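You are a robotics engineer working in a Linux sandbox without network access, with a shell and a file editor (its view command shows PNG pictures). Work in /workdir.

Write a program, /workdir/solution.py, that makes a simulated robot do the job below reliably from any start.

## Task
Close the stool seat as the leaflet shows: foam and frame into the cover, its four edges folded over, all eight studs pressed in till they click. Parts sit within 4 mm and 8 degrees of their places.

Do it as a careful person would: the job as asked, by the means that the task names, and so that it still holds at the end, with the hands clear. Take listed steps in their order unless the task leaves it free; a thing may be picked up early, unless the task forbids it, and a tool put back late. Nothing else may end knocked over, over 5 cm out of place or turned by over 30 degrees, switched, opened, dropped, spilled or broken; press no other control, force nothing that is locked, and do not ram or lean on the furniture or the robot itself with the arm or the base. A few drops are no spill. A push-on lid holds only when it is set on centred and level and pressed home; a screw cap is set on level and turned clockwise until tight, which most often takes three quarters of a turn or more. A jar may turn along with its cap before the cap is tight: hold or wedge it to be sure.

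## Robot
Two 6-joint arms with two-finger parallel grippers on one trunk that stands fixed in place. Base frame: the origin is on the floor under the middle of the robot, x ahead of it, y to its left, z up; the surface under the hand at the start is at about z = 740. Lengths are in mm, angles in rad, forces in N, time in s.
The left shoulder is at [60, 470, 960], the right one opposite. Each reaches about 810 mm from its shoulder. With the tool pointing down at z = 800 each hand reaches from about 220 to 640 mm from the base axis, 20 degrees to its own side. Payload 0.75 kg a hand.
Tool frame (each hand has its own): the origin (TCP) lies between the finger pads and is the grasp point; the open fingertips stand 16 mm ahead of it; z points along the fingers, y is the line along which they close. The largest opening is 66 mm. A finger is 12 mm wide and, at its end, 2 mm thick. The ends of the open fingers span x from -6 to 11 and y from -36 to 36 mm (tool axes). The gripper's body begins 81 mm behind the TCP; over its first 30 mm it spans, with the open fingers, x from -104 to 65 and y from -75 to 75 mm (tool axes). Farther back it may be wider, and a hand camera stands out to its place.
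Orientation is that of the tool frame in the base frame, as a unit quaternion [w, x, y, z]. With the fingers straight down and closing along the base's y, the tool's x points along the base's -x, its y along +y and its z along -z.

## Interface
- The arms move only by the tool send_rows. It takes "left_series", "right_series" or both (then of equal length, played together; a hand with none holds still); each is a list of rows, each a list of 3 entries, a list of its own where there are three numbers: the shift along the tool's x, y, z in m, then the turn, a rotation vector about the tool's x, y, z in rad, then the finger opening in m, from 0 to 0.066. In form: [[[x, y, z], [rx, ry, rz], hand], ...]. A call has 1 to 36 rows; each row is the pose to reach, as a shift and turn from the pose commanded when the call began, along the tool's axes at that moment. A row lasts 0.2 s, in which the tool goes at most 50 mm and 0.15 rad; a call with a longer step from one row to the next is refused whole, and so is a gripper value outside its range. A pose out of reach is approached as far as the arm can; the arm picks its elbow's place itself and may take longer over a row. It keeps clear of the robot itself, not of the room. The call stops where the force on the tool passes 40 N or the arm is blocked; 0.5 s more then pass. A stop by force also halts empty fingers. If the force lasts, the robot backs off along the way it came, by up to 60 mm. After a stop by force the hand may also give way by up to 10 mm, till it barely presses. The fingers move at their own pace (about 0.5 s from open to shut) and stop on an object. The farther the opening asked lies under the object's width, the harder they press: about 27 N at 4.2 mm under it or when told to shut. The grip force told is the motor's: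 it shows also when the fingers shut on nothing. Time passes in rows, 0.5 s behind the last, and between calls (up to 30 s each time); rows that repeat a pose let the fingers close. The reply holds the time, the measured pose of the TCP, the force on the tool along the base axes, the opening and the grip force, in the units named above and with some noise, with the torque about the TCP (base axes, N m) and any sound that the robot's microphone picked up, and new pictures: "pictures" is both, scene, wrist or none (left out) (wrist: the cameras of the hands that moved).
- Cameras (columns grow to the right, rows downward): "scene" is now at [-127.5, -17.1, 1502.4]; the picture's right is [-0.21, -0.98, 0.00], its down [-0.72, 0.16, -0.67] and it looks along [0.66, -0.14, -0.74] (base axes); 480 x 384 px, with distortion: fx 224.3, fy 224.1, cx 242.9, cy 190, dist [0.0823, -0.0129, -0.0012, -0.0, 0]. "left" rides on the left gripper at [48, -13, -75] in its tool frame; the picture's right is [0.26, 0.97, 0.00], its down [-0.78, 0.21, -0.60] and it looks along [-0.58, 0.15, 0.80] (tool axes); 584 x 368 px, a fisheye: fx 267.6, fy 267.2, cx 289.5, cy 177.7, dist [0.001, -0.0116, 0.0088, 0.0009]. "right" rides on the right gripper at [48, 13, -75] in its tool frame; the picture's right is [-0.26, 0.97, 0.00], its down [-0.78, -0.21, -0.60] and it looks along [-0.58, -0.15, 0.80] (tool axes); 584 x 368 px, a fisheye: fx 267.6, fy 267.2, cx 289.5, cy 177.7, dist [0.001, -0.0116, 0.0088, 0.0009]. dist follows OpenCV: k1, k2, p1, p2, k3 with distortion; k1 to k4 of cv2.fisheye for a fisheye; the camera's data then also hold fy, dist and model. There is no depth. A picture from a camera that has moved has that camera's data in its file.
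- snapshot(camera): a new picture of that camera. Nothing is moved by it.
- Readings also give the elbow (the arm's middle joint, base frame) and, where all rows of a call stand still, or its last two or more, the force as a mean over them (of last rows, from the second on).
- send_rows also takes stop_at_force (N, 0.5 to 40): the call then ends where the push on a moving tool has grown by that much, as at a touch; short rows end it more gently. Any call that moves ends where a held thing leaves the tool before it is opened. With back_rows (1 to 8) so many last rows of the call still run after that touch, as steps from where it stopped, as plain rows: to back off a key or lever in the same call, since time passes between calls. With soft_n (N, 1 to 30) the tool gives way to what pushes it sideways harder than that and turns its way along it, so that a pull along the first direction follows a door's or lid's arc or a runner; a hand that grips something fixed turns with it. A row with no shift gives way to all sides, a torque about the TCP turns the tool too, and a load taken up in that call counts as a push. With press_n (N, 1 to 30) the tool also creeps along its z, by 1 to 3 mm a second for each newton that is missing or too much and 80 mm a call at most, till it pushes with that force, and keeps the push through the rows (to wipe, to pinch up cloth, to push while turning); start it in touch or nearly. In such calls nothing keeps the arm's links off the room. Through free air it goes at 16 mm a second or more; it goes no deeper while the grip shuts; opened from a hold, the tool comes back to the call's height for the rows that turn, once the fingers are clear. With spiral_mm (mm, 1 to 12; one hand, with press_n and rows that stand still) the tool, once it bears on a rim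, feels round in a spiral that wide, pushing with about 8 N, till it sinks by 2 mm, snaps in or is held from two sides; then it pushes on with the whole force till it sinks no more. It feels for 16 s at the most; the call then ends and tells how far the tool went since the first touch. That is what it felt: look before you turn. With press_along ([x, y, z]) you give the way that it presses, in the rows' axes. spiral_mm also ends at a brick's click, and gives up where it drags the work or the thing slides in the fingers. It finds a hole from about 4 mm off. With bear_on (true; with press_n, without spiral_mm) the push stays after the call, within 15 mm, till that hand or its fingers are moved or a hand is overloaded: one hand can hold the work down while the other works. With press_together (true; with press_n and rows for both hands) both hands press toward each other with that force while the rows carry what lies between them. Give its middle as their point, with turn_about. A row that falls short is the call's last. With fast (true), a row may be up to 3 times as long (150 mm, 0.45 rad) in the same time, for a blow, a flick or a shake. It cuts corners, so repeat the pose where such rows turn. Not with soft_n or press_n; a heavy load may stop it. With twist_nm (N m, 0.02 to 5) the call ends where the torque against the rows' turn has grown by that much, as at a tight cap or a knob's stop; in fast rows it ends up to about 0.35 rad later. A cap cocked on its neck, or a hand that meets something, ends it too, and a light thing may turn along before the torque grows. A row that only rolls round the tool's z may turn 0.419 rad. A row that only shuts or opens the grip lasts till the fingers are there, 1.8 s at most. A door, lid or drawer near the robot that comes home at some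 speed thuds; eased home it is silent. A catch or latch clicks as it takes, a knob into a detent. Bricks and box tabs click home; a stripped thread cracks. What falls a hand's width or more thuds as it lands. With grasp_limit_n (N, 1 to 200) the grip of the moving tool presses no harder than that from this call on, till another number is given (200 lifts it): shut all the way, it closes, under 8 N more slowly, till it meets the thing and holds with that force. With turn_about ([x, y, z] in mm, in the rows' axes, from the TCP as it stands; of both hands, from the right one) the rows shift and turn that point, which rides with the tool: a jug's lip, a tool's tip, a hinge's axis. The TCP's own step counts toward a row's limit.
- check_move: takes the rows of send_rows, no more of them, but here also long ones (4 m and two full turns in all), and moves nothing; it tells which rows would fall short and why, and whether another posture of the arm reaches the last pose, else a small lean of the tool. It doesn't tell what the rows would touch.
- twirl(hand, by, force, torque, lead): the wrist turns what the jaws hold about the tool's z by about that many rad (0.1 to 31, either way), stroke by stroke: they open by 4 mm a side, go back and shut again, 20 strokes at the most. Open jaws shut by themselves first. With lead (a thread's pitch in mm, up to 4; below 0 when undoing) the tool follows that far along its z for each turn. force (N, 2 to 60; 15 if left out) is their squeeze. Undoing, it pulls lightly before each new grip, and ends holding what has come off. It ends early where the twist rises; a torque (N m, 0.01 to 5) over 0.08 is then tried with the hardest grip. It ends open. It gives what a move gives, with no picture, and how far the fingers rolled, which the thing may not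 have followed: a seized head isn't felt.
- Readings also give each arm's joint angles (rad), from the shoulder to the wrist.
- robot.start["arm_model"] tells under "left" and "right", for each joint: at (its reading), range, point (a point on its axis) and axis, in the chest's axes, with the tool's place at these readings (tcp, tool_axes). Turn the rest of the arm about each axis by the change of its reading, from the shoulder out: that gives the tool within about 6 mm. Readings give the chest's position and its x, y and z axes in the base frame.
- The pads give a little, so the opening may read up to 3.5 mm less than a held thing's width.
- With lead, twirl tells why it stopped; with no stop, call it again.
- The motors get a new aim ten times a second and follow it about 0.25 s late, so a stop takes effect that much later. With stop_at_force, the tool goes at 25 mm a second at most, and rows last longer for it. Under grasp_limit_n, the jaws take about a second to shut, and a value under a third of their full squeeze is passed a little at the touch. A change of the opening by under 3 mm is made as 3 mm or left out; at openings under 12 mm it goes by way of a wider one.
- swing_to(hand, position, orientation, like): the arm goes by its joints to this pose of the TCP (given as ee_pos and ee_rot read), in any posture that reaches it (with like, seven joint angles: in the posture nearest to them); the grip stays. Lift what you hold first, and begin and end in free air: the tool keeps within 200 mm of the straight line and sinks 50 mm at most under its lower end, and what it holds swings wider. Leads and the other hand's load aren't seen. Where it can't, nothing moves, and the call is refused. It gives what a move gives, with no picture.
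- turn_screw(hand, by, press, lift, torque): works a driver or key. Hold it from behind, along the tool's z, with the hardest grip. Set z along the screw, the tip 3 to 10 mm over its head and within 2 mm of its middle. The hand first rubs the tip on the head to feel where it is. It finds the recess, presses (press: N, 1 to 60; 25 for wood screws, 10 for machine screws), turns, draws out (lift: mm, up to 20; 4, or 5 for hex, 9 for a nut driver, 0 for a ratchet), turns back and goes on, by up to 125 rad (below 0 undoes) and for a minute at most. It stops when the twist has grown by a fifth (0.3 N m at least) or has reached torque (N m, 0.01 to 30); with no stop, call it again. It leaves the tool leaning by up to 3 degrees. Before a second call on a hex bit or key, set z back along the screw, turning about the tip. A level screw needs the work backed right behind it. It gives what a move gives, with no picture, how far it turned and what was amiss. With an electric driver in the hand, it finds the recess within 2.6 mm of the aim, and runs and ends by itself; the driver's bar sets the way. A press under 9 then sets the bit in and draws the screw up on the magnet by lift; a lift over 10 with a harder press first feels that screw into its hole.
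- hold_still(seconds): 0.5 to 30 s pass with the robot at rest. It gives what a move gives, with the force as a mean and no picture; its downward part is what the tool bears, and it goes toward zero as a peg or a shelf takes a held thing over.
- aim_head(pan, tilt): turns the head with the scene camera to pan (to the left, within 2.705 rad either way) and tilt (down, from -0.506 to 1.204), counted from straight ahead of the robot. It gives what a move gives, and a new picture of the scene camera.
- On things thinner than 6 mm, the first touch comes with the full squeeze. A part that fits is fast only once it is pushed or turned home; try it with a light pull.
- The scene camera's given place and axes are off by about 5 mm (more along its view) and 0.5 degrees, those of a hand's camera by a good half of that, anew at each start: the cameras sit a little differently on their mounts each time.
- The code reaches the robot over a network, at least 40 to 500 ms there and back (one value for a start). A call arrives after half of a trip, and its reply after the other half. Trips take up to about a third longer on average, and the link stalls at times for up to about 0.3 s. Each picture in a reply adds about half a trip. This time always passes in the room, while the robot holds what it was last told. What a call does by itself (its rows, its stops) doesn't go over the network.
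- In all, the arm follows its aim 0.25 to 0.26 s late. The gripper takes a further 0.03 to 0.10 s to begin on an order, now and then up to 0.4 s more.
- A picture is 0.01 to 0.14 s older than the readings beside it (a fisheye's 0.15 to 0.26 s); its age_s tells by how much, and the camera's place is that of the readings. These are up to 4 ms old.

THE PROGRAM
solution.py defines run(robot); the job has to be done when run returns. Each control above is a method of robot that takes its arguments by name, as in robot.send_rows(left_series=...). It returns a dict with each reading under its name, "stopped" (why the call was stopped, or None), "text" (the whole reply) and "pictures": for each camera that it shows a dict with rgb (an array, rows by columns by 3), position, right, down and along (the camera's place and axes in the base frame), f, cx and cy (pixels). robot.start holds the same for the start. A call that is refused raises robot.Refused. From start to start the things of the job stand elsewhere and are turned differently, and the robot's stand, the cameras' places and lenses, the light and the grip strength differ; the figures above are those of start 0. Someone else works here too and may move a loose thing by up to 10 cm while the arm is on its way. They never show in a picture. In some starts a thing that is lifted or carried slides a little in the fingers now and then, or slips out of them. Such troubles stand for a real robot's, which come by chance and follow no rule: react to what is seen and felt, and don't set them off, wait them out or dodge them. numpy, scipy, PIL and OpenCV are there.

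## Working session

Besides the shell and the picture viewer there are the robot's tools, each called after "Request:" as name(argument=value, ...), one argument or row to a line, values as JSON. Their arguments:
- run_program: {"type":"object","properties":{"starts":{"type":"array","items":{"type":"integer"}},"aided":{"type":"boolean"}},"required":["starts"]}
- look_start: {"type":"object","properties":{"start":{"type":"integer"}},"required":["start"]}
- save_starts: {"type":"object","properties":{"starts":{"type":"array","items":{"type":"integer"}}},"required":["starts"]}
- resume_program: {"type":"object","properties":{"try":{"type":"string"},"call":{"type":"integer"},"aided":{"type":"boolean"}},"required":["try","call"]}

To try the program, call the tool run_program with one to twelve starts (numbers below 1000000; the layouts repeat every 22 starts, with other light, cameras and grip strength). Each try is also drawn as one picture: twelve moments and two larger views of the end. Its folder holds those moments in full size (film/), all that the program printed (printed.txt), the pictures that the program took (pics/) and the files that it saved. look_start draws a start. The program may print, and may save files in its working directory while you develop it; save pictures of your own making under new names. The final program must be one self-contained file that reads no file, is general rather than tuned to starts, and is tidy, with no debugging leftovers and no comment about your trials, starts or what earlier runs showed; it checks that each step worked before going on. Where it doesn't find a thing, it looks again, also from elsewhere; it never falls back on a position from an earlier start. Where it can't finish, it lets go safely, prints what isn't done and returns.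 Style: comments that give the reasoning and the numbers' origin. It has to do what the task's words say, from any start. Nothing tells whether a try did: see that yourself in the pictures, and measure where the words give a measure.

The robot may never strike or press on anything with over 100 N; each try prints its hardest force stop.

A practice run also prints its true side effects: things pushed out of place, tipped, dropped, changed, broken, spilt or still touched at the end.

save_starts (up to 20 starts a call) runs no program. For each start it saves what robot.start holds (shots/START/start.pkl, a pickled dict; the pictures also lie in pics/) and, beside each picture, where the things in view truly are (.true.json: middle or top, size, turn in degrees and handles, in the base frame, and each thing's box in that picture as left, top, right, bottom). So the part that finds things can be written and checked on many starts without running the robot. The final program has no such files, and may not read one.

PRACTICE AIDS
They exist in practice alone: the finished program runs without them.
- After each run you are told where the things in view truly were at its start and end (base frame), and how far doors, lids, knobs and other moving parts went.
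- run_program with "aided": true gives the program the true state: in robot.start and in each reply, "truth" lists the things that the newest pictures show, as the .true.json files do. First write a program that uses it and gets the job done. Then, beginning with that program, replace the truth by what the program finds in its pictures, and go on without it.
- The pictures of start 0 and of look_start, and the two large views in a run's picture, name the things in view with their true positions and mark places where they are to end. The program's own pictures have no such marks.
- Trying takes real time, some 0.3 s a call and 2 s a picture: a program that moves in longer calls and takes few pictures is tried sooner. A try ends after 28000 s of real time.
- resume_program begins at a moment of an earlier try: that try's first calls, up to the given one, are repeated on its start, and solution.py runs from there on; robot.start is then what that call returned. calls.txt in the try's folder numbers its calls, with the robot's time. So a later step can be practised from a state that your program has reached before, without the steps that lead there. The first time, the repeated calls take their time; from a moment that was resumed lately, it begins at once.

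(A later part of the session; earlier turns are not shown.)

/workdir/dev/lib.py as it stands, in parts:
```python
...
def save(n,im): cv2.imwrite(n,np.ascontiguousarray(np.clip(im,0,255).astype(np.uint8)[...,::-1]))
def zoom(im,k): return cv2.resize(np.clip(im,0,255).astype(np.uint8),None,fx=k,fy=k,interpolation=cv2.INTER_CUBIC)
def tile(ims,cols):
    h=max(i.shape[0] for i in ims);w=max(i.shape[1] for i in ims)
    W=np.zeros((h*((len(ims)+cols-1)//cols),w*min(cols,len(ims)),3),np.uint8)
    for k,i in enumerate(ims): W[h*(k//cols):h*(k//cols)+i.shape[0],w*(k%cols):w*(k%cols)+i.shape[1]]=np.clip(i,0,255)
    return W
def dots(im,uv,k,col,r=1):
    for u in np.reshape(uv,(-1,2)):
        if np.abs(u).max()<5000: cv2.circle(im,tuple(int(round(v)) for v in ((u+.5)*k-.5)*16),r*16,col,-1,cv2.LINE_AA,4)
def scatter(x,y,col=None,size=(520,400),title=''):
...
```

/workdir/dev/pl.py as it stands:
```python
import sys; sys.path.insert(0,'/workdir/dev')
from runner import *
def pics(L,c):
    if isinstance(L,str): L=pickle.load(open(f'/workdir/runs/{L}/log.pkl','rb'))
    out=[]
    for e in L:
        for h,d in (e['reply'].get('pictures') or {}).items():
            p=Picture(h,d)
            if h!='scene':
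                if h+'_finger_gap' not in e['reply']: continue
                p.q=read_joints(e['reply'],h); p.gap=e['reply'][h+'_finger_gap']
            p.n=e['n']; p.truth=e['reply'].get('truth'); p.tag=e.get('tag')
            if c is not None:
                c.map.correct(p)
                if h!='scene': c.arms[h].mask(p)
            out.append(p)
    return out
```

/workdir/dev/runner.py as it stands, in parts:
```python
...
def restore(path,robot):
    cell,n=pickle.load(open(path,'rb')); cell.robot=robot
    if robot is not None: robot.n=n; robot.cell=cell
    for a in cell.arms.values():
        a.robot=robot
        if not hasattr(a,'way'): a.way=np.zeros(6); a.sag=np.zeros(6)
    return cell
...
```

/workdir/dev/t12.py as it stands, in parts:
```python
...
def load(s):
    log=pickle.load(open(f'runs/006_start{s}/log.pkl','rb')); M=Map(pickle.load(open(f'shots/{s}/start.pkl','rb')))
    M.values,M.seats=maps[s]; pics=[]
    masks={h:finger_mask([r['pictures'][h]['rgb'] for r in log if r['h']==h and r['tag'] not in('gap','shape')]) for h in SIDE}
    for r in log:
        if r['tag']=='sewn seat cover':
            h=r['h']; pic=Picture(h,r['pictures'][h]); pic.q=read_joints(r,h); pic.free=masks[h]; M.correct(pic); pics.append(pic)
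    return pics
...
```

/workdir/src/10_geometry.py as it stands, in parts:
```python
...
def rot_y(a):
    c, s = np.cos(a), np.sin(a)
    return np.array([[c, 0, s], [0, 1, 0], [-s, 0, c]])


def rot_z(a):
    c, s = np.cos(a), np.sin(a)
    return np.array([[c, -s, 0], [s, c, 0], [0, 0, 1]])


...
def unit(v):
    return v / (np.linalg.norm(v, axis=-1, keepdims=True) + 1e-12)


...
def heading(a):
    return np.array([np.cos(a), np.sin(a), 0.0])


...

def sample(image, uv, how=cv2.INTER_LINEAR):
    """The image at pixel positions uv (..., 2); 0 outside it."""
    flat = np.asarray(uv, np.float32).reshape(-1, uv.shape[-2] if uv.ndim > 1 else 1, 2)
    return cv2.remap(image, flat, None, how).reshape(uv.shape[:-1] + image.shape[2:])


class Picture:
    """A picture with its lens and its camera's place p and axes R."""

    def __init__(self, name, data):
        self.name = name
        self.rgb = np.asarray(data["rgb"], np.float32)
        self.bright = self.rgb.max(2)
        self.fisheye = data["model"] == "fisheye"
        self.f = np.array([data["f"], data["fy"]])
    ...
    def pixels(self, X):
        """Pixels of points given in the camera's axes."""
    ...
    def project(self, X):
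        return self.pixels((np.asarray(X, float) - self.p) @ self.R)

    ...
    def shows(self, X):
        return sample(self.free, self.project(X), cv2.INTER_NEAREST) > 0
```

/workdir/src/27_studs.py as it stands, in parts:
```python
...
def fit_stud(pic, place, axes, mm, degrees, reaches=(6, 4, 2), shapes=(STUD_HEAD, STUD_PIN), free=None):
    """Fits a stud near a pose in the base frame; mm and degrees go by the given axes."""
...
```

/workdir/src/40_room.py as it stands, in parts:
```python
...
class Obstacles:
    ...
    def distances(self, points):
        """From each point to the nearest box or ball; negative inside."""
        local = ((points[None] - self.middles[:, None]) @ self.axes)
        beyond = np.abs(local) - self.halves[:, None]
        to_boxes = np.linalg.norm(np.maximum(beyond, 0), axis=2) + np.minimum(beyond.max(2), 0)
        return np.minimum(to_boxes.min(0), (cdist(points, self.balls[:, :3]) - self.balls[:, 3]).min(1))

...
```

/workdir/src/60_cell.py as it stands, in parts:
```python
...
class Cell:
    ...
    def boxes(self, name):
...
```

View /workdir/view/b.png

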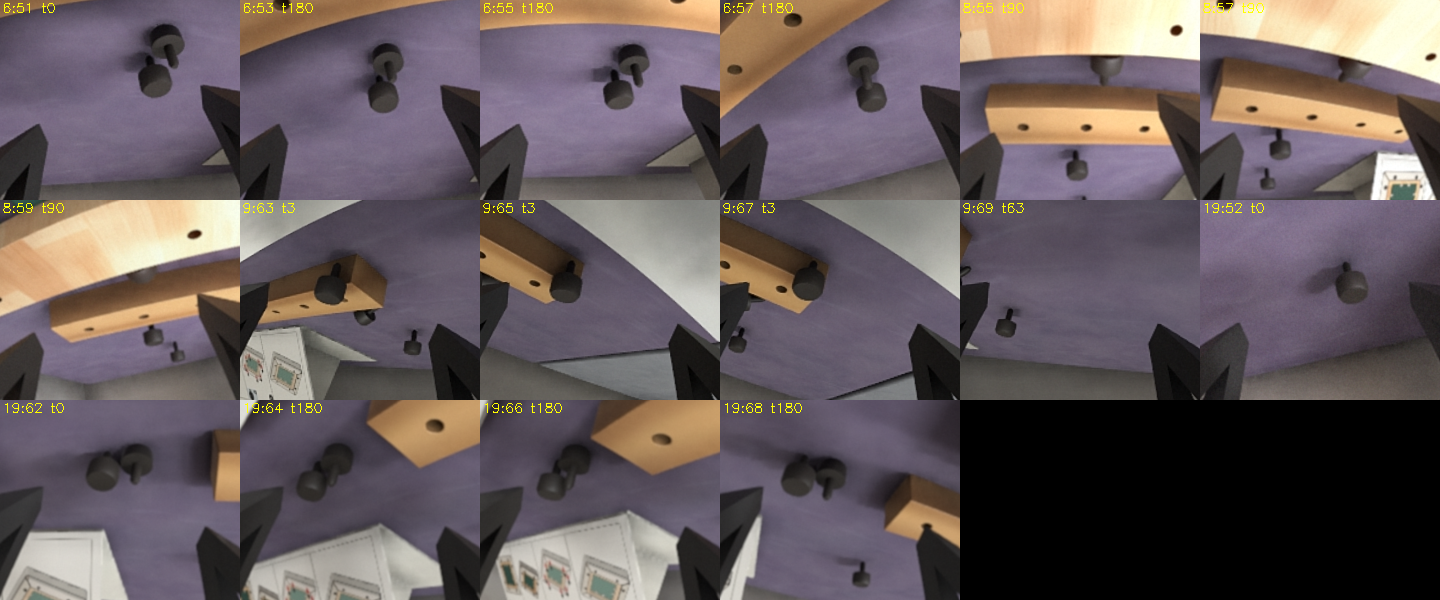

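```bash
cd /workdir; cp -r src /tmp/src_old; cat > dev/t30.py <<'EOF'
from pl import *
import time
RING=np.array([heading(a)[:2] for a in np.arange(12)*30*DEG])
def darkness(pic,points):
    uv=pic.project(points)[:,None]; r=(pic.f[0]*10/np.linalg.norm(points-pic.p,axis=1))[:,None,None]
    g=cv2.GaussianBlur(pic.bright,(0,0),0.7 if pic.fisheye else 0.3)
    def at(im,k,how=cv2.INTER_LINEAR): 
        u=uv+k*r*RING; return np.concatenate([sample(im,u[i:i+30000],how) for i in range(0,len(u),30000)])
    inside=np.sort(at(g,0.55),1)[:,-4:].mean(1); around=np.sort(at(g,1.65),1)[:,4:8].mean(1)
    return (1-inside/(around+1))*(at(pic.free,1.3,cv2.INTER_NEAREST).min(1)>0)
def blobs(pic,obs,th=.2):
    X=np.stack(np.meshgrid(np.arange(200,860,3.),np.arange(-610,480,3.),[755.],indexing='ij'),-1).reshape(-1,3)
    X=X[pic.shows(X)&(np.linalg.norm(X-pic.p,axis=1)<(450 if pic.fisheye else 2000))]
    if not len(X): return []
    s=darkness(pic,X); X,s=X[s>th],s[s>th]; out=[]
    while len(s):
        i=s.argmax(); keep=np.linalg.norm(X-X[i],axis=1)>15
        if obs.distances(np.linspace(X[i],pic.p+40*unit(X[i]-pic.p),150)).min()>0: out.append((X[i],s[i]))
        X,s=X[keep],s[keep]
    return out
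if __name__=='__main__':
  for s in (6,8,9,19):
    c=restore(f'/workdir/runs/039_start{s}/ck_survey.pkl',None); P=pics(f'039_start{s}',c)
    T={tuple(t['centre']) for p in P for t in p.truth if t['name']=='seat stud'}; T=np.array(list(T))
    B=[b for n in c.keys for b in c.boxes(n)]+[BASE_PLATE]; obs=Obstacles(B); t0=time.time()
    for p in P:
        if p.tag not in('over','sweep'): continue
        R=[]
        for x,sc in blobs(p,obs):
            u=p.project(T)-p.project(x); i=np.linalg.norm(u,axis=1).argmin(); d=np.linalg.norm(u[i])*np.linalg.norm(x-p.p)/p.f[0]
            R.append('%.2f'%sc+('' if d<16 else '!(%d,%d)'%tuple(x[:2])))
        print(s,p.name,p.n,p.tag,'truth',sum(t['name']=='seat stud' for t in p.truth),' '.join(R))
    print(time.time()-t0)
EOF
cd dev; python t30.py
```

```text
Traceback (most recent call last):
  File "/workdir/dev/t30.py", line 29, in <module>
    for x,sc in blobs(p,obs):
                ~~~~~^^^^^^^
  File "/workdir/dev/t30.py", line 13, in blobs
    X=X[pic.shows(X)&(np.linalg.norm(X-pic.p,axis=1)<(450 if pic.fisheye else 2000))]
        ~~~~~~~~~^^^
  File "/workdir/src/10_geometry.py", line 182, in shows
    return sample(self.free, self.project(X), cv2.INTER_NEAREST) > 0
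           ~~~~~~^^^^^^^^^^^^^^^^^^^^^^^^^^^^^^^^^^^^^^^^^^^^^^^
  File "/workdir/src/10_geometry.py", line 127, in sample
    return cv2.remap(image, flat, None, how).reshape(uv.shape[:-1] + image.shape[2:])
           ~~~~~~~~~^^^^^^^^^^^^^^^^^^^^^^^^
cv2.error: OpenCV(4.12.0) /io/opencv/modules/imgproc/src/imgwarp.cpp:1713: error: (-215:Assertion failed) dst.cols < SHRT_MAX && dst.rows < SHRT_MAX && src.cols < SHRT_MAX && src.rows < SHRT_MAX in function 'remap'
```

```bash
cd /workdir; python - <<'EOF'
s=open('src/10_geometry.py').read()
old=s[s.index("def sample("):s.index("class Picture")]
new='''def sample(image, uv, how=cv2.INTER_LINEAR):
    """The grey image at pixel positions uv (..., 2); 0 outside it."""
    count = uv.size // 2
    rows = np.zeros((count // 256 + 1, 256, 2), np.float32)     # remap takes no long lists
    rows.reshape(-1, 2)[:count] = uv.reshape(-1, 2)
    return cv2.remap(image, rows, None, how).ravel()[:count].reshape(uv.shape[:-1])


'''
open('src/10_geometry.py','w').write(s.replace(old,new))
EOF
cd dev; python t30.py
```

```text
6 scene 45 over truth 8 0.76!(260,86) 0.57 0.57!(257,-217) 0.53!(512,245) 0.51 0.49!(512,266) 0.48 0.48!(515,191) 0.48 0.47!(512,290) 0.47 0.44!(515,230) 0.43!(515,212) 0.42!(557,-610) 0.42!(518,164) 0.42!(512,308) 0.41 0.37!(608,-154) 0.35!(245,83) 0.35!(512,326) 0.33 0.33!(470,-274) 0.32!(602,-169) 0.31!(608,-136) 0.27!(608,-118) 0.25!(608,-184) 0.25!(608,-100) 0.23!(608,-64) 0.23!(608,-82) 0.22!(581,269) 0.21!(608,-46) 0.20!(497,-346) 0.20!(503,-367)
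6 right 47 sweep truth 8 0.60 0.55 0.51!(635,-253) 0.51 0.47 0.39 0.37
6 right 49 sweep truth 8 0.51 0.47 0.46 0.44 0.33!(674,-253) 0.29!(827,-259) 0.27!(656,-253) 0.24!(725,-256) 0.23 0.22!(611,-190) 0.21!(707,-256)
6 left 63 sweep truth 8 0.58 0.48 0.35
6 left 65 sweep truth 8 0.53 0.50 0.44 0.43 0.41
0.2944197654724121
8 scene 45 over truth 5 0.49!(347,-208) 0.43 0.41 0.38!(569,239) 0.37 0.36 0.35 0.34!(569,257) 0.32!(680,68) 0.31!(572,224) 0.31!(560,-610) 0.30!(341,95) 0.24!(566,272) 0.23!(302,-103) 0.23!(530,-457) 0.22!(266,170) 0.21!(569,209) 0.21 0.21!(302,-79) 0.21 0.21!(533,-439)
8 right 47 sweep truth 5 0.57 0.47 0.45 0.42!(680,-286) 0.39 0.36 0.34 0.27 0.24!(566,-481) 0.21
8 right 49 sweep truth 7 0.48 0.42 0.41 0.41!(545,-232) 0.36 0.33!(686,-283) 0.31!(752,-292) 0.29!(704,-286) 0.29!(731,-289) 0.27!(773,-295) 0.24!(563,-232) 0.22!(791,-298)
8 left 63 sweep truth 8 0.53 0.48 0.34!(680,35) 0.31!(578,206) 0.30!(599,206) 0.29 0.28
8 left 65 sweep truth 8 0.48 0.45 0.44 0.42 0.36 0.35 0.30 0.27!(593,80) 0.26!(560,113) 0.25 0.25!(518,110) 0.24!(533,113) 0.24!(596,398) 0.23!(614,62)
0.2576758861541748
9 scene 45 over truth 3 0.56!(275,-244) 0.50!(353,-301) 0.49 0.48 0.47 0.47 0.45 0.44!(329,-298) 0.44!(566,-487) 0.43!(371,-301) 0.43!(569,-394) 0.43!(566,-469) 0.43!(566,-418) 0.41!(569,-355) 0.41!(569,-376) 0.41 0.40!(242,-61) 0.40!(566,-436) 0.40!(569,-337) 0.39!(293,59) 0.38!(569,-454) 0.37!(392,-301) 0.33!(554,-610) 0.33!(407,-304) 0.33!(467,-304) 0.33!(440,-304) 0.24!(266,-499) 0.24!(245,-13) 0.24!(485,-304) 0.24!(314,-295) 0.22!(422,-301) 0.22!(266,-460) 0.21!(569,-502) 0.21 0.21!(266,-520) 0.21!(266,-442) 0.20
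9 right 47 sweep truth 5 0.63 0.44 0.43!(686,-271) 0.42 0.37!(575,-301) 0.34!(566,-490) 0.33!(563,-475) 0.31!(494,-559) 0.30!(563,-442) 0.28!(566,-412) 0.24!(566,-376) 0.24!(509,-562) 0.23!(566,-460) 0.23!(572,-337) 0.21!(566,-394)
9 right 49 sweep truth 7 0.51 0.48 0.46 0.41 0.30!(548,-241) 0.30 0.28!(692,-271) 0.27!(731,-274) 0.21!(572,-361) 0.20!(569,-337) 0.20!(620,-148)
9 left 57 sweep truth 8 0.54 0.49 0.48 0.42 0.41 0.28 0.23!(602,149)
9 left 59 sweep truth 7 0.62!(539,2) 0.51 0.49 0.47 0.43 0.40!(539,20) 0.38 0.37 0.33!(506,62) 0.27!(557,5) 0.27!(536,35) 0.23!(524,212) 0.21!(524,230)
0.26143670082092285
19 scene 46 over truth 7 0.69!(410,-268) 0.65!(428,-268) 0.63!(392,-268) 0.62!(326,-262) 0.62!(446,-268) 0.61!(278,-211) 0.60!(467,-271) 0.59!(374,-268) 0.57!(356,-265) 0.55!(485,-271) 0.50!(341,-268) 0.50 0.46!(503,-271) 0.44 0.42 0.39!(269,173) 0.38!(560,290) 0.37!(569,251) 0.35!(374,185) 0.35!(560,308) 0.35!(296,176) 0.34 0.32!(560,272) 0.32!(317,179) 0.32!(287,95) 0.32!(701,-256) 0.31!(434,191) 0.31!(557,332) 0.30!(359,182) 0.30!(335,179) 0.29!(392,185) 0.29!(563,-217) 0.29!(476,194) 0.29!(557,-607) 0.28!(455,194) 0.28!(413,188) 0.27!(494,197) 0.27!(518,203) 0.26!(590,248) 0.26!(521,-271) 0.26!(716,-259) 0.25 0.25!(311,-259) 0.25!(554,374) 0.24!(551,389) 0.23!(557,350) 0.21!(740,-262) 0.21!(698,-610)
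19 right 48 sweep truth 7 0.48!(599,-454) 0.41!(581,-454) 0.32 0.31!(506,-529) 0.27
19 right 50 sweep truth 7 0.42!(698,-253) 0.35 0.29!(542,-199) 0.23!(716,-253)
19 left 58 sweep truth 7 0.49 0.47!(575,251) 0.42 0.40!(593,251) 0.38!(587,-229) 0.37 0.34 0.23!(590,173) 0.22
19 left 60 sweep truth 8 0.47!(542,44) 0.46 0.42 0.34 0.32 0.30 0.27 0.22!(590,251)
0.2634265422821045
```

```bash
cd /workdir/dev; cat > t31.py <<'EOF'
from t30 import *
rows=[]
for s in (6,8,9,19):
    c=restore(f'/workdir/runs/039_start{s}/ck_survey.pkl',None); P=pics(f'039_start{s}',c)
    T={tuple(t['centre']) for p in P for t in p.truth if t['name']=='seat stud'}; T=np.array(list(T))
    B=[b for n in c.keys for b in c.boxes(n)]+[BASE_PLATE]; obs=Obstacles(B)
    for p in P:
        if p.name=='scene': continue
        for x,sc in blobs(p,obs):
            u=p.project(T)-p.project(x); i=np.linalg.norm(u,axis=1).argmin(); D=np.linalg.norm(x-p.p); d=np.linalg.norm(u[i])*D/p.f[0]
            if 12<d<25: continue
            U=p.project(x)+.45*p.f[0]*10/D*RING; col=np.array([sample(np.ascontiguousarray(p.rgb[...,k]),U).mean() for k in range(3)])
            rows.append((d<12,sc,(col[2]-col[1])/col.mean(),col.max(),(col.max()-col.min())/col.mean(),s))
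R=np.array(rows); print(R[:,0].sum(),len(R))
save('/workdir/view/a.png',tile([scatter(R[:,1],R[:,2].clip(-.3,.6),R[:,0],title='score vs (B-G)/mean'),scatter(R[:,3],R[:,2].clip(-.3,.6),R[:,0],title='bright vs (B-G)/mean'),scatter(R[:,1],R[:,4].clip(0,.7),R[:,0],title='score vs sat')],3))
EOF
python t31.py
```

```text
259.0 731
```

View /workdir/view/a.png

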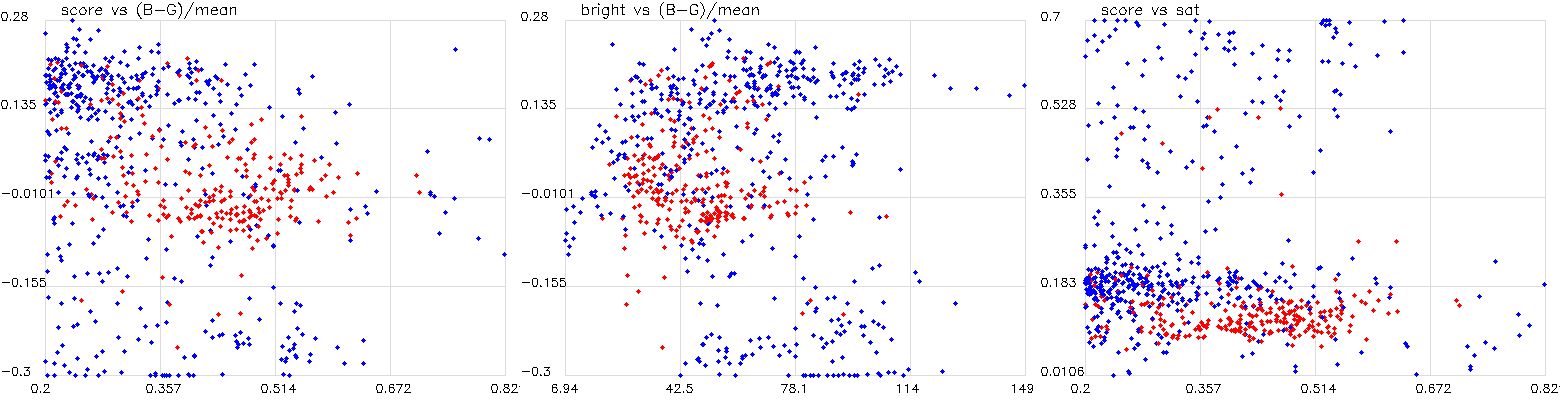

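```bash
cd /workdir/dev; cat > t32.py <<'EOF'
from t30 import *
RESTS=((0,21),(62,11.3),(90,10),(180,7))
def pin_shade(pic,place,axes):
    uv=pic.project(place-np.array([[0],[13],[16],[19]])*axes[:,2]); px=pic.f[0]/np.linalg.norm(place-pic.p)
    way=unit(uv[-1]-uv[0]); side=6*px*np.array([-way[1],way[0]]); out=np.linalg.norm(uv-uv[0],axis=1)>11.5*px
    a,b,c=(sample(pic.bright,uv+k*side) for k in (-1,0,1))
    return ((np.minimum(a,c)-b)*out).sum()
def make_out(pic,point,floor=TABLE):
    ray=unit(point-pic.p); fits=[]
    for tilt,height in RESTS:
        place=pic.p+ray*(floor+height-pic.p[2])/ray[2]
        turns=[0] if tilt in (0,180) else np.arctan2(-ray[1],-ray[0])+np.arange(24)*15*DEG
        axes=max((rot_z(a)@rot_y(tilt*DEG) for a in turns),key=lambda A:pin_shade(pic,place,A))
        px=pic.f[0]/np.linalg.norm(place-pic.p)
        f=fit_stud(pic,place,axes,4,[3,3,.01] if len(turns)==1 else [12,3,.01],(max(3*px,3),max(2*px,2),2)); f.dz=f.place[2]-floor-height; f.t=tilt; fits.append(f)
    return fits
if __name__=='__main__':
  rows=[]; t0=time.time()
  for s in (6,8,9,19):
    c=restore(f'/workdir/runs/039_start{s}/ck_survey.pkl',None); P=pics(f'039_start{s}',c)
    TT={tuple(t['centre']):t['tilt'] for p in P for t in p.truth if t['name']=='seat stud'}; T=np.array(list(TT)); TL=list(TT.values())
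    B=[b for n in c.keys for b in c.boxes(n)]+[BASE_PLATE]; obs=Obstacles(B)
    for p in P:
        if p.name=='scene' or not p.tag: continue
        for x,sc in blobs(p,obs):
            u=p.project(T)-p.project(x); i=np.linalg.norm(u,axis=1).argmin(); D=np.linalg.norm(x-p.p); d=np.linalg.norm(u[i])*D/p.f[0]
            F=make_out(p,x); rows.append((s,p.n,D,d,sc,TL[i],T[i],[(f.t,f.count,int(f.seen.sum()),f.dz,f.place,f.axes[:,2],f.x) for f in F]))
  pickle.dump(rows,open('/tmp/rows.pkl','wb')); print(len(rows),time.time()-t0)
EOF
python t32.py; cat > t33.py <<'EOF'
from lib import *
rows=pickle.load(open('/tmp/rows.pkl','rb'))
sc=lambda f:f[1]-.5*(f[2]-f[1])-(f[6]**2).sum()
for lo,hi in ((0,230),(230,340),(340,450)):
    print('range',lo,hi)
    for name,sel in (('true',lambda r:r[3]<14),('false',lambda r:r[3]>22)):
        print(name,sorted(int(max(map(sc,r[7]))) for r in rows if sel(r) and lo<r[2]<hi)[::-1][:70 if name=='true' else 12])
for r in rows:
    b=max(r[7],key=sc)
    if r[3]<14 and r[2]<300 and (r[5]>2 or b[0]!=0 or sc(b)<25): print(r[0],r[1],'D %d'%r[2],'truth',r[5],r[6],'->',b[0],' | '.join('%d: %d/%d %.0f'%f[:4] for f in r[7]),b[4]-7*b[5]-r[6])
EOF
python t33.py
```

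```text
376 33.717353105545044
range 0 230
true [46, 45, 45, 45, 44, 44, 44, 44, 44, 43, 43, 43, 42, 42, 42, 42, 42, 42, 41, 41, 41, 41, 40, 40, 39, 39, 36, 36, 35, 35, 34, 33, 31, 29, 29, 28, 27, 26, 25, 25, 18, 7, 7, 4, 4, 2, 1, 1, 1, 0, 0, -1, -1, -1, -1, -1, -1, -2, -2, -2, -2, -3, -3, -4, -4, -5, -5, -5, -5, -6]
false [0, -1, -2, -3, -4, -5, -5, -6, -7, -7, -7, -7]
range 230 340
true [47, 47, 47, 46, 46, 45, 45, 45, 45, 45, 44, 44, 43, 43, 43, 42, 42, 42, 41, 41, 40, 39, 39, 39, 39, 38, 38, 38, 38, 37, 35, 35, 35, 34, 34, 30, 29, 27, 24, 21, 17, 17, 12, 10, 10, 7, 6, 6, 6, 4, 3, 3, 3, 2, 2, 1, 1, 0, 0, 0, 0, -1, -1, -2, -3, -3, -6, -7, -7, -13]
false [9, 3, 2, 2, 2, 2, 1, 1, 1, 1, 1, 0]
range 340 450
true [48, 47, 47, 46, 46, 46, 44, 44, 44, 43, 43, 43, 43, 43, 43, 42, 42, 42, 41, 41, 40, 39, 39, 37, 23, 23, 8, 7, 6, 5, 4, 4, 4, 3, 3, 2, 0, -1, -4]
false [18, 11, 10, 9, 8, 8, 3, 2, 2, 1, 0, -1]
6 47 D 295 truth 0 [ 580. -302.  754.] -> 180 0: 19/44 3 | 62: 17/52 4 | 90: 12/42 -1 | 180: 17/43 0 [-1.53  7.87  0.27]
6 47 D 284 truth 0 [ 625. -399.  754.] -> 62 0: 10/43 -1 | 62: 23/51 1 | 90: 10/48 -2 | 180: 16/43 2 [-12.66   1.21  -4.82]
6 47 D 266 truth 180 [ 604. -395.  754.] -> 180 0: 29/41 -3 | 62: 26/45 -0 | 90: 30/42 1 | 180: 35/41 0 [-7.03  2.55  0.41]
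6 47 D 284 truth 0 [ 580. -302.  754.] -> 180 0: 12/42 3 | 62: 12/46 3 | 90: 15/40 2 | 180: 18/42 -1 [-4.96 -5.7  -0.59]
6 49 D 292 truth 180 [ 604. -395.  754.] -> 180 0: 24/43 -1 | 62: 26/42 -0 | 90: 24/44 -0 | 180: 35/43 1 [-6.29  3.81  0.56]
6 49 D 247 truth 0 [ 580. -302.  754.] -> 180 0: 9/39 -0 | 62: 6/45 3 | 90: 8/48 3 | 180: 9/40 2 [-5.66  2.16  1.78]
6 51 D 204 truth 0 [ 580. -302.  754.] -> 62 0: 16/48 -1 | 62: 18/50 3 | 90: 17/42 4 | 180: 12/48 -0 [-7.89  1.63 -3.41]
6 51 D 150 truth 180 [ 604. -395.  754.] -> 90 0: 15/42 -3 | 62: 15/50 1 | 90: 20/45 4 | 180: 14/44 -1 [-5.77 -3.46 -0.63]
6 51 D 185 truth 0 [ 580. -302.  754.] -> 180 0: 7/46 1 | 62: 9/50 -3 | 90: 7/46 -3 | 180: 12/46 -1 [-6.24 -4.72 -0.91]
6 51 D 162 truth 180 [ 604. -395.  754.] -> 180 0: 16/45 -2 | 62: 14/47 -1 | 90: 16/48 -1 | 180: 18/47 2 [8.7  4.69 1.83]
6 51 D 159 truth 0 [ 625. -399.  754.] -> 62 0: 6/43 -2 | 62: 11/53 1 | 90: 3/54 2 | 180: 14/47 -2 [-21.24  -5.92  -5.12]
6 53 D 194 truth 0 [ 580. -302.  754.] -> 62 0: 9/43 -2 | 62: 16/51 1 | 90: 11/43 -2 | 180: 12/44 2 [-5.25  0.78 -4.7 ]
6 53 D 180 truth 0 [ 625. -399.  754.] -> 0 0: 7/41 1 | 62: 10/52 -2 | 90: 7/44 2 | 180: 7/44 0 [-20.03   1.37   1.29]
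6 53 D 167 truth 180 [ 604. -395.  754.] -> 0 0: 19/41 0 | 62: 17/51 5 | 90: 16/44 -0 | 180: 10/42 3 [-15.61  -0.6    0.11]
6 53 D 184 truth 0 [ 580. -302.  754.] -> 90 0: 5/42 -1 | 62: 12/48 -1 | 90: 11/43 2 | 180: 10/44 -1 [-1.35 -2.18 -2.35]
6 55 D 224 truth 0 [ 580. -302.  754.] -> 90 0: 20/48 0 | 62: 16/48 3 | 90: 20/39 2 | 180: 15/45 1 [ 5.76 22.12 -2.83]
6 55 D 161 truth 180 [ 604. -395.  754.] -> 180 0: 16/46 -3 | 62: 16/53 -0 | 90: 21/46 1 | 180: 44/46 -0 [-5.76  4.36 -0.49]
6 55 D 187 truth 0 [ 625. -399.  754.] -> 62 0: 6/45 1 | 62: 38/48 7 | 90: 11/42 -0 | 180: 5/47 -1 [-7.68  3.19  0.88]
6 55 D 201 truth 0 [ 580. -302.  754.] -> 180 0: 7/48 4 | 62: 10/51 1 | 90: 5/47 0 | 180: 13/47 -2 [-3.87 -1.59 -1.89]
6 57 D 161 truth 180 [ 604. -395.  754.] -> 180 0: 27/44 -8 | 62: 22/45 -3 | 90: 15/50 -0 | 180: 35/45 -0 [-4.97  3.07 -0.45]
6 57 D 185 truth 0 [ 625. -399.  754.] -> 90 0: 12/46 2 | 62: 9/50 -1 | 90: 15/41 -2 | 180: 9/47 0 [-9.44  2.17 -5.88]
6 57 D 173 truth 180 [ 604. -395.  754.] -> 180 0: 9/45 -2 | 62: 7/50 1 | 90: 7/50 -2 | 180: 12/46 -3 [10.32 -2.5  -2.51]
6 59 D 166 truth 0 [ 580. -302.  754.] -> 90 0: 7/44 0 | 62: 10/49 4 | 90: 15/43 -5 | 180: 11/47 4 [ 4.26 -1.68 -8.88]
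6 63 D 252 truth 0 [556.  49. 754.] -> 90 0: 9/36 1 | 62: 10/51 0 | 90: 16/47 -4 | 180: 8/37 1 [-8.25 -0.97 -8.44]
6 67 D 170 truth 0 [605. 276. 754.] -> 90 0: 6/45 0 | 62: 10/51 -0 | 90: 11/43 4 | 180: 10/45 0 [-13.42  -0.94  -0.42]
6 67 D 162 truth 0 [555. 129. 754.] -> 90 0: 7/45 2 | 62: 12/51 4 | 90: 13/43 2 | 180: 8/46 1 [-10.15  -2.    -1.71]
6 69 D 158 truth 0 [728. 268. 754.] -> 180 0: 4/48 3 | 62: 9/50 4 | 90: 11/43 1 | 180: 14/48 -1 [-2.98 -3.05 -0.87]
6 71 D 226 truth 0 [555. 129. 754.] -> 180 0: 8/45 1 | 62: 8/51 -0 | 90: 11/41 -2 | 180: 15/47 -0 [-6.43 -4.56 -0.33]
6 71 D 261 truth 0 [728. 268. 754.] -> 0 0: 23/47 3 | 62: 10/50 -3 | 90: 10/38 -1 | 180: 13/48 -2 [-15.91   4.18   2.99]
6 71 D 164 truth 0 [605. 276. 754.] -> 180 0: 12/41 -1 | 62: 6/54 1 | 90: 6/45 -0 | 180: 16/42 5 [-6.51  1.43  5.3 ]
6 71 D 248 truth 0 [728. 268. 754.] -> 180 0: 8/46 2 | 62: 6/51 3 | 90: 8/48 6 | 180: 12/47 4 [-12.56   3.45   4.4 ]
8 47 D 294 truth 0 [ 639. -414.  754.] -> 180 0: 15/43 2 | 62: 16/51 2 | 90: 14/44 4 | 180: 18/43 1 [2.85 2.28 0.83]
8 51 D 165 truth 0 [ 639. -414.  754.] -> 180 0: 9/44 -1 | 62: 10/49 -1 | 90: 11/52 1 | 180: 13/45 1 [ 0.9  -3.58  0.59]
8 51 D 254 truth 0 [ 750. -403.  754.] -> 180 0: 6/47 -0 | 62: 12/43 2 | 90: 18/52 1 | 180: 25/49 -1 [ 3.56 -5.65 -0.56]
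8 53 D 171 truth 0 [ 750. -403.  754.] -> 0 0: 15/46 1 | 62: 14/54 -2 | 90: 9/42 0 | 180: 11/46 1 [-7.28 -0.35  1.53]
8 55 D 160 truth 90 [ 533. -395.  750.] -> 62 0: 5/41 -1 | 62: 10/47 0 | 90: 5/44 1 | 180: 8/41 -1 [-7.58  0.32 -1.31]
8 55 D 236 truth 0 [ 639. -414.  754.] -> 180 0: 6/46 2 | 62: 14/51 -2 | 90: 20/43 1 | 180: 24/47 -1 [ 0.76 -5.69 -0.77]
8 57 D 164 truth 90 [ 533. -395.  750.] -> 62 0: 2/45 0 | 62: 11/54 -2 | 90: 9/45 -2 | 180: 6/47 3 [-4.9  -9.24 -3.87]
8 57 D 238 truth 0 [ 639. -414.  754.] -> 90 0: 8/48 1 | 62: 15/51 -1 | 90: 13/40 1 | 180: 12/49 0 [-10.99   1.34  -3.13]
8 59 D 173 truth 90 [ 533. -395.  750.] -> 62 0: 4/48 1 | 62: 9/50 2 | 90: 6/46 2 | 180: 7/49 2 [ 5.69 -3.44 -0.01]
8 59 D 174 truth 90 [ 533. -395.  750.] -> 90 0: 3/48 0 | 62: 8/51 0 | 90: 9/49 -1 | 180: 6/49 0 [ 7.62  1.62 -1.24]
8 63 D 254 truth 0 [589. 180. 754.] -> 180 0: 4/36 -0 | 62: 10/49 0 | 90: 10/51 1 | 180: 11/39 1 [-2.74  0.66  0.8 ]
8 65 D 276 truth 0 [599. 424. 754.] -> 90 0: 9/36 -1 | 62: 12/43 0 | 90: 22/49 -1 | 180: 6/35 -1 [-5.04 -4.16 -5.76]
8 67 D 164 truth 0 [589. 180. 754.] -> 180 0: 2/42 1 | 62: 14/52 5 | 90: 4/46 0 | 180: 11/44 1 [-4.58 -1.48  1.05]
8 69 D 162 truth 0 [721. 304. 754.] -> 90 0: 4/43 1 | 62: 8/48 1 | 90: 11/43 -0 | 180: 11/46 -1 [-3.57 -5.17 -4.08]
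8 71 D 163 truth 0 [599. 424. 754.] -> 180 0: 8/48 1 | 62: 10/52 1 | 90: 12/42 3 | 180: 18/48 -1 [ 5.07 -6.36 -1.34]
9 49 D 251 truth 0 [ 584. -280.  754.] -> 0 0: 5/40 0 | 62: 4/41 -1 | 90: 8/51 -1 | 180: 2/42 1 [-5.72 -3.61  0.24]
9 51 D 174 truth 0 [ 658. -346.  754.] -> 0 0: 20/45 3 | 62: 11/50 2 | 90: 8/44 -1 | 180: 11/45 2 [-2.71 -5.07  2.66]
9 53 D 170 truth 0 [ 584. -280.  754.] -> 62 0: 6/39 2 | 62: 12/38 -2 | 90: 12/45 -1 | 180: 10/43 -0 [ 3.32 -1.21 -8.4 ]
9 57 D 282 truth 0 [601.   9. 754.] -> 90 0: 16/39 1 | 62: 11/49 -1 | 90: 19/43 -0 | 180: 18/41 -1 [ 2.9  -7.24 -4.06]
9 59 D 266 truth 3 [572. 327. 762.] -> 0 0: 40/40 1 | 62: 21/50 2 | 90: 29/48 2 | 180: 36/36 4 [ 6.34 -4.79 -6.78]
9 59 D 294 truth 0 [654. 384. 754.] -> 180 0: 8/36 1 | 62: 10/43 0 | 90: 14/52 1 | 180: 13/38 2 [ 5.95 -8.94  2.29]
9 63 D 205 truth 3 [572. 327. 762.] -> 0 0: 44/47 7 | 62: 22/47 3 | 90: 14/42 1 | 180: 16/50 3 [ 7.81 -6.36 -0.64]
9 63 D 190 truth 3 [572. 327. 762.] -> 90 0: 8/47 -0 | 62: 11/48 1 | 90: 12/43 -1 | 180: 9/47 1 [ 19.62 -23.41 -12.65]
9 63 D 175 truth 3 [572. 327. 762.] -> 180 0: 6/47 1 | 62: 9/48 -4 | 90: 9/43 -0 | 180: 12/48 -2 [ 11.21  -6.67 -10.12]
9 65 D 197 truth 3 [572. 327. 762.] -> 0 0: 46/47 8 | 62: 19/45 4 | 90: 16/40 4 | 180: 10/48 -3 [ 5.8  -3.02  0.46]
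9 65 D 211 truth 3 [572. 327. 762.] -> 0 0: 42/47 5 | 62: 22/46 1 | 90: 13/37 -1 | 180: 11/47 -1 [10.73 -0.07 -2.65]
9 65 D 180 truth 3 [572. 327. 762.] -> 180 0: 9/47 0 | 62: 5/52 3 | 90: 8/42 2 | 180: 12/47 0 [17.13 -4.84 -7.86]
9 67 D 197 truth 3 [572. 327. 762.] -> 0 0: 43/43 5 | 62: 23/49 1 | 90: 25/36 8 | 180: 10/45 1 [ 8.57 -1.52 -2.52]
9 67 D 185 truth 3 [572. 327. 762.] -> 180 0: 11/43 3 | 62: 7/52 2 | 90: 11/42 -2 | 180: 12/45 4 [17.69  2.22 -4.33]
9 69 D 180 truth 3 [572. 327. 762.] -> 62 0: 10/48 2 | 62: 15/48 3 | 90: 9/39 0 | 180: 9/48 -1 [ 10.57 -17.46 -10.75]
9 69 D 167 truth 3 [572. 327. 762.] -> 180 0: 5/47 3 | 62: 5/49 -3 | 90: 6/42 2 | 180: 11/48 0 [  6.28 -11.15  -7.85]
19 52 D 168 truth 0 [ 778. -376.  754.] -> 180 0: 2/44 -2 | 62: 5/52 -2 | 90: 10/50 2 | 180: 8/47 -0 [ 6.62  0.76 -0.2 ]
19 54 D 177 truth 0 [ 695. -337.  754.] -> 0 0: 16/44 1 | 62: 14/51 -1 | 90: 9/45 -1 | 180: 9/45 0 [-0.26  5.08  0.9 ]
19 54 D 233 truth 0 [ 778. -376.  754.] -> 62 0: 33/47 2 | 62: 32/47 6 | 90: 10/40 -2 | 180: 10/49 2 [1.68 7.09 0.39]
19 54 D 249 truth 0 [ 778. -376.  754.] -> 0 0: 33/47 -2 | 62: 31/46 1 | 90: 20/47 -0 | 180: 17/48 -1 [ 4.72  7.65 -1.68]
19 54 D 219 truth 0 [ 778. -376.  754.] -> 90 0: 1/47 -0 | 62: 4/52 2 | 90: 16/49 0 | 180: 13/47 1 [-3.29 -5.07 -3.23]
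19 58 D 270 truth 0 [594. 190. 754.] -> 90 0: 10/35 -2 | 62: 9/46 -1 | 90: 16/51 -0 | 180: 5/38 1 [-9.5   7.19 -4.57]
19 58 D 276 truth 180 [595. 210. 754.] -> 180 0: 24/35 -2 | 62: 12/50 -2 | 90: 23/43 1 | 180: 24/34 -0 [-6.36  6.1  -0.05]
19 60 D 296 truth 180 [595. 210. 754.] -> 90 0: 15/42 0 | 62: 13/49 1 | 90: 18/46 1 | 180: 16/44 2 [-7.94 -8.89 -3.2 ]
19 62 D 161 truth 180 [595. 210. 754.] -> 90 0: 17/42 -2 | 62: 20/48 5 | 90: 19/43 2 | 180: 10/43 4 [-2.5   4.23 -2.84]
19 62 D 166 truth 0 [594. 190. 754.] -> 62 0: 3/42 2 | 62: 12/53 0 | 90: 8/49 2 | 180: 9/43 1 [-8.49 11.75 -5.9 ]
19 62 D 249 truth 0 [568.   9. 754.] -> 180 0: 2/47 1 | 62: 7/49 2 | 90: 6/48 0 | 180: 7/48 1 [-3.21  9.13  1.24]
19 64 D 159 truth 180 [595. 210. 754.] -> 180 0: 9/44 -4 | 62: 12/54 1 | 90: 13/44 1 | 180: 35/46 -0 [-5.4   5.33 -0.28]
19 64 D 170 truth 180 [595. 210. 754.] -> 180 0: 10/45 -1 | 62: 13/50 -1 | 90: 10/48 1 | 180: 14/47 2 [-2.26 -7.95  1.86]
19 64 D 212 truth 0 [719. 290. 754.] -> 90 0: 3/48 0 | 62: 5/51 1 | 90: 21/52 3 | 180: 11/49 1 [-10.68  -4.16  -1.48]
19 66 D 154 truth 180 [595. 210. 754.] -> 180 0: 9/48 -2 | 62: 18/52 -0 | 90: 25/42 1 | 180: 34/48 0 [-4.98  5.22  0.13]
19 66 D 170 truth 180 [595. 210. 754.] -> 180 0: 10/47 1 | 62: 9/40 1 | 90: 11/48 3 | 180: 13/48 1 [ -0.43 -10.48   0.8 ]
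19 66 D 210 truth 0 [719. 290. 754.] -> 90 0: 7/49 2 | 62: 11/44 0 | 90: 17/50 2 | 180: 12/49 -1 [-9.71  0.29 -2.81]
19 68 D 162 truth 180 [595. 210. 754.] -> 62 0: 9/43 -4 | 62: 13/49 1 | 90: 14/43 2 | 180: 10/47 -1 [-10.02  -4.02  -5.29]
19 68 D 163 truth 0 [594. 190. 754.] -> 180 0: 4/44 2 | 62: 8/50 2 | 90: 9/49 4 | 180: 10/45 5 [-5.86  6.78  5.42]
19 70 D 157 truth 0 [719. 290. 754.] -> 180 0: 5/46 3 | 62: 7/49 4 | 90: 6/47 3 | 180: 7/47 1 [-3.3   1.33  0.52]
```

```bash
cd /workdir/dev; cat > t33.py <<'EOF'
from lib import *
rows=pickle.load(open('/tmp/rows.pkl','rb'))
sc=lambda f:f[1]-.5*(f[2]-f[1])-(f[6]**2).sum()
best={}
for r in rows:
    if r[3]<16:
        k=(r[0],r[1],tuple(r[6])); b=max(r[7],key=sc)
        if k not in best or sc(b)>sc(best[k][1]): best[k]=(r,b)
print('false',sorted(int(max(map(sc,r[7]))) for r in rows if r[3]>25)[::-1][:8])
E={}
for k,(r,b) in best.items():
    ok=abs(b[0]-r[5])<10 and sc(b)>20
    if ok and r[2]<260: E.setdefault((r[0],r[6][1]>0),[]).append(b[4]-7*b[5]-r[6])
    if not ok and r[2]<340: print(r[0],r[1],'D%d'%r[2],r[5],r[6][:2],'->',b[0],'%d'%sc(b),end=' || ')
print(len(best))
for k,e in E.items(): print(k,len(e),np.mean(e,0),np.std(e,0))
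EOF
python t33.py
```

```text
false [18, 11, 10, 9, 9, 8, 8, 3]
6 51 D150 180 [ 604. -395.] -> 90 4 || 6 53 D167 180 [ 604. -395.] -> 0 7 || 6 55 D224 0 [ 580. -302.] -> 90 7 || 6 63 D252 0 [556.  49.] -> 90 -1 || 8 55 D160 90 [ 533. -395.] -> 62 -9 || 8 57 D164 90 [ 533. -395.] -> 62 -10 || 8 59 D174 90 [ 533. -395.] -> 90 -12 || 8 63 D254 0 [589. 180.] -> 180 -3 || 9 47 D319 0 [ 658. -346.] -> 90 -3 || 9 49 D333 0 [637. -47.] -> 90 0 || 9 57 D332 0 [637. -47.] -> 90 0 || 9 63 D261 63 [649. 302.] -> 90 14 || 9 69 D180 3 [572. 327.] -> 62 -2 || 19 58 D270 0 [594. 190.] -> 90 -2 || 19 58 D276 180 [595. 210.] -> 180 17 || 19 60 D285 180 [595. 210.] -> 90 25 || 19 62 D161 180 [595. 210.] -> 90 4 || 19 62 D249 0 [568.   9.] -> 180 -13 || 19 68 D162 180 [595. 210.] -> 62 -8 || 105
(6, np.False_) 11 [-5.49  3.48 -0.56] [1.12 1.01 0.8 ]
(6, np.True_) 5 [-8.64  1.45 -0.6 ] [0.44 1.19 0.48]
(8, np.False_) 3 [-5.01  1.07  0.7 ] [2.1  0.64 0.34]
(8, np.True_) 3 [-3.04 -1.73 -1.07] [1.58 0.87 0.73]
(9, np.False_) 2 [ 1.04 -4.57  0.85] [0.03 0.58 0.65]
(9, np.True_) 4 [ 6.59 -4.06 -0.8 ] [1.73 1.9  1.08]
(19, np.False_) 3 [ 2.23  6.8  -0.16] [1.89 0.61 1.22]
(19, np.True_) 9 [-4.48  5.58 -0.78] [1.24 0.94 0.72]
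```

```bash
cd /workdir/dev; python - <<'EOF'
s=open('t30.py').read()
a=s.index("def darkness"); b=s.index("def blobs")
s=s[:a]+'''def darkness(pic,points):
    uv=pic.project(points)[:,None]; r=(pic.f[0]*10/np.linalg.norm(points-pic.p,axis=1))[:,None,None]*RING
    g=np.log(cv2.GaussianBlur(pic.bright,(0,0),0.7)+3)
    inside=sample(g,uv+.7*r); level=np.median(inside,1)[:,None]
    step=sample(g,uv+1.4*r)-np.maximum(inside,level)
    return (np.clip(step/.3,-1,1)*sample(pic.free,uv+1.4*r,cv2.INTER_NEAREST)).mean(1)-np.abs(inside-level).mean(1)
'''+s[b:]
s=s.replace("th=.2","th=.4").replace(">15\n",">13\n").replace("3.),np.arange(-610,480,3.)","2.),np.arange(-610,480,2.)")
open('t30.py','w').write(s)
s=open('t32.py').read()
s=s.replace("    ray=unit(point-pic.p); fits=[]\n","    ray=unit(point-pic.p); fits=[]; old=pic.bright; pic.bright=old*max(1,120/np.median(sample(old,pic.project(point)+RING*pic.f[0]*15/np.linalg.norm(point-pic.p))))\n").replace("    return fits","    pic.bright=old; return fits").replace("(max(3*px,3),max(2*px,2),2)","(max(4*px,3),max(3*px,2),max(2*px,2),2)")
open('t32.py','w').write(s)
EOF
python t32.py; python t33.py | head -2; python - <<'EOF'
from lib import *
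rows=pickle.load(open('/tmp/rows.pkl','rb'))
print('false blob scores',np.sort([r[4] for r in rows if r[3]>18])[::-1][:15]); print('true',np.percentile([r[4] for r in rows if r[3]<10],[0,5,10,25,50]))
EOF
```

```text
256 20.298032760620117
false [16, 13, 12, 12, 12, 10, 10, 9]
8 49 D263 90 [ 533. -395.] -> 0 1 || 8 55 D161 90 [ 533. -395.] -> 0 -6 || 8 57 D163 90 [ 533. -395.] -> 62 -8 || 8 59 D175 90 [ 533. -395.] -> 90 -10 || 8 63 D254 0 [589. 180.] -> 180 -5 || 9 47 D321 0 [ 658. -346.] -> 180 16 || 9 53 D169 0 [ 584. -280.] -> 180 5 || 9 61 D143 63 [649. 302.] -> 0 2 || 9 63 D254 63 [649. 302.] -> 62 12 || 19 58 D270 0 [594. 190.] -> 0 -1 || 19 58 D279 180 [595. 210.] -> 0 18 || 19 60 D291 180 [595. 210.] -> 90 29 || 19 64 D160 180 [595. 210.] -> 180 12 || 19 68 D164 0 [594. 190.] -> 90 -5 || 107
false blob scores [0.86 0.83 0.71 0.71 0.7  0.67 0.67 0.67 0.65 0.65 0.64 0.64 0.64 0.64 0.63]
true [0.4  0.44 0.47 0.52 0.63]
```

```bash
cd /workdir/dev; cat > t34.py <<'EOF'
from t32 import *
sc=lambda f:f.count-.5*(f.seen.sum()-f.count)-(f.x**2).sum()
ims=[]
for s,n,X in ((8,63,(589,180)),(9,47,(658,-346)),(9,53,(584,-280)),(9,61,(649,302)),(9,63,(649,302)),(19,58,(594,200)),(19,60,(595,210)),(19,64,(595,210)),(19,68,(594,190)),(19,62,(594,190)),(6,53,(604,-395)),(6,57,(604,-395))):
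    c=restore(f'/workdir/runs/039_start{s}/ck_survey.pkl',None); p=[p for p in pics(f'039_start{s}',c) if p.n==n][0]
    obs=Obstacles([b for k in c.keys for b in c.boxes(k)]+[BASE_PLATE]); X=np.r_[X,755.]; u=np.round(p.project(X)).astype(int); o=np.maximum(u-42,0)
    im=zoom(p.rgb[o[1]:o[1]+84,o[0]:o[0]+84]*1.6*(.6+.4*p.free[o[1]:o[1]+84,o[0]:o[0]+84,None]),3)
    for x,b in blobs(p,obs):
        if np.linalg.norm(x-X)>45: continue
        f=max(make_out(p,x),key=sc); dots(im,p.project(x)-o,3,(0,255,255),2); U=p.pixels(f.outline.points)-o
        if sc(f)>5: dots(im,U[f.good],3,(0,255,0)); dots(im,U[~f.good],3,(255,0,0))
    cv2.putText(im,f'{s}:{n}',(2,12),0,.45,(255,255,0)); ims.append(im)
save('/workdir/view/a.png',tile(ims,6))
EOF
python t34.py
```

```text
(no output)
```

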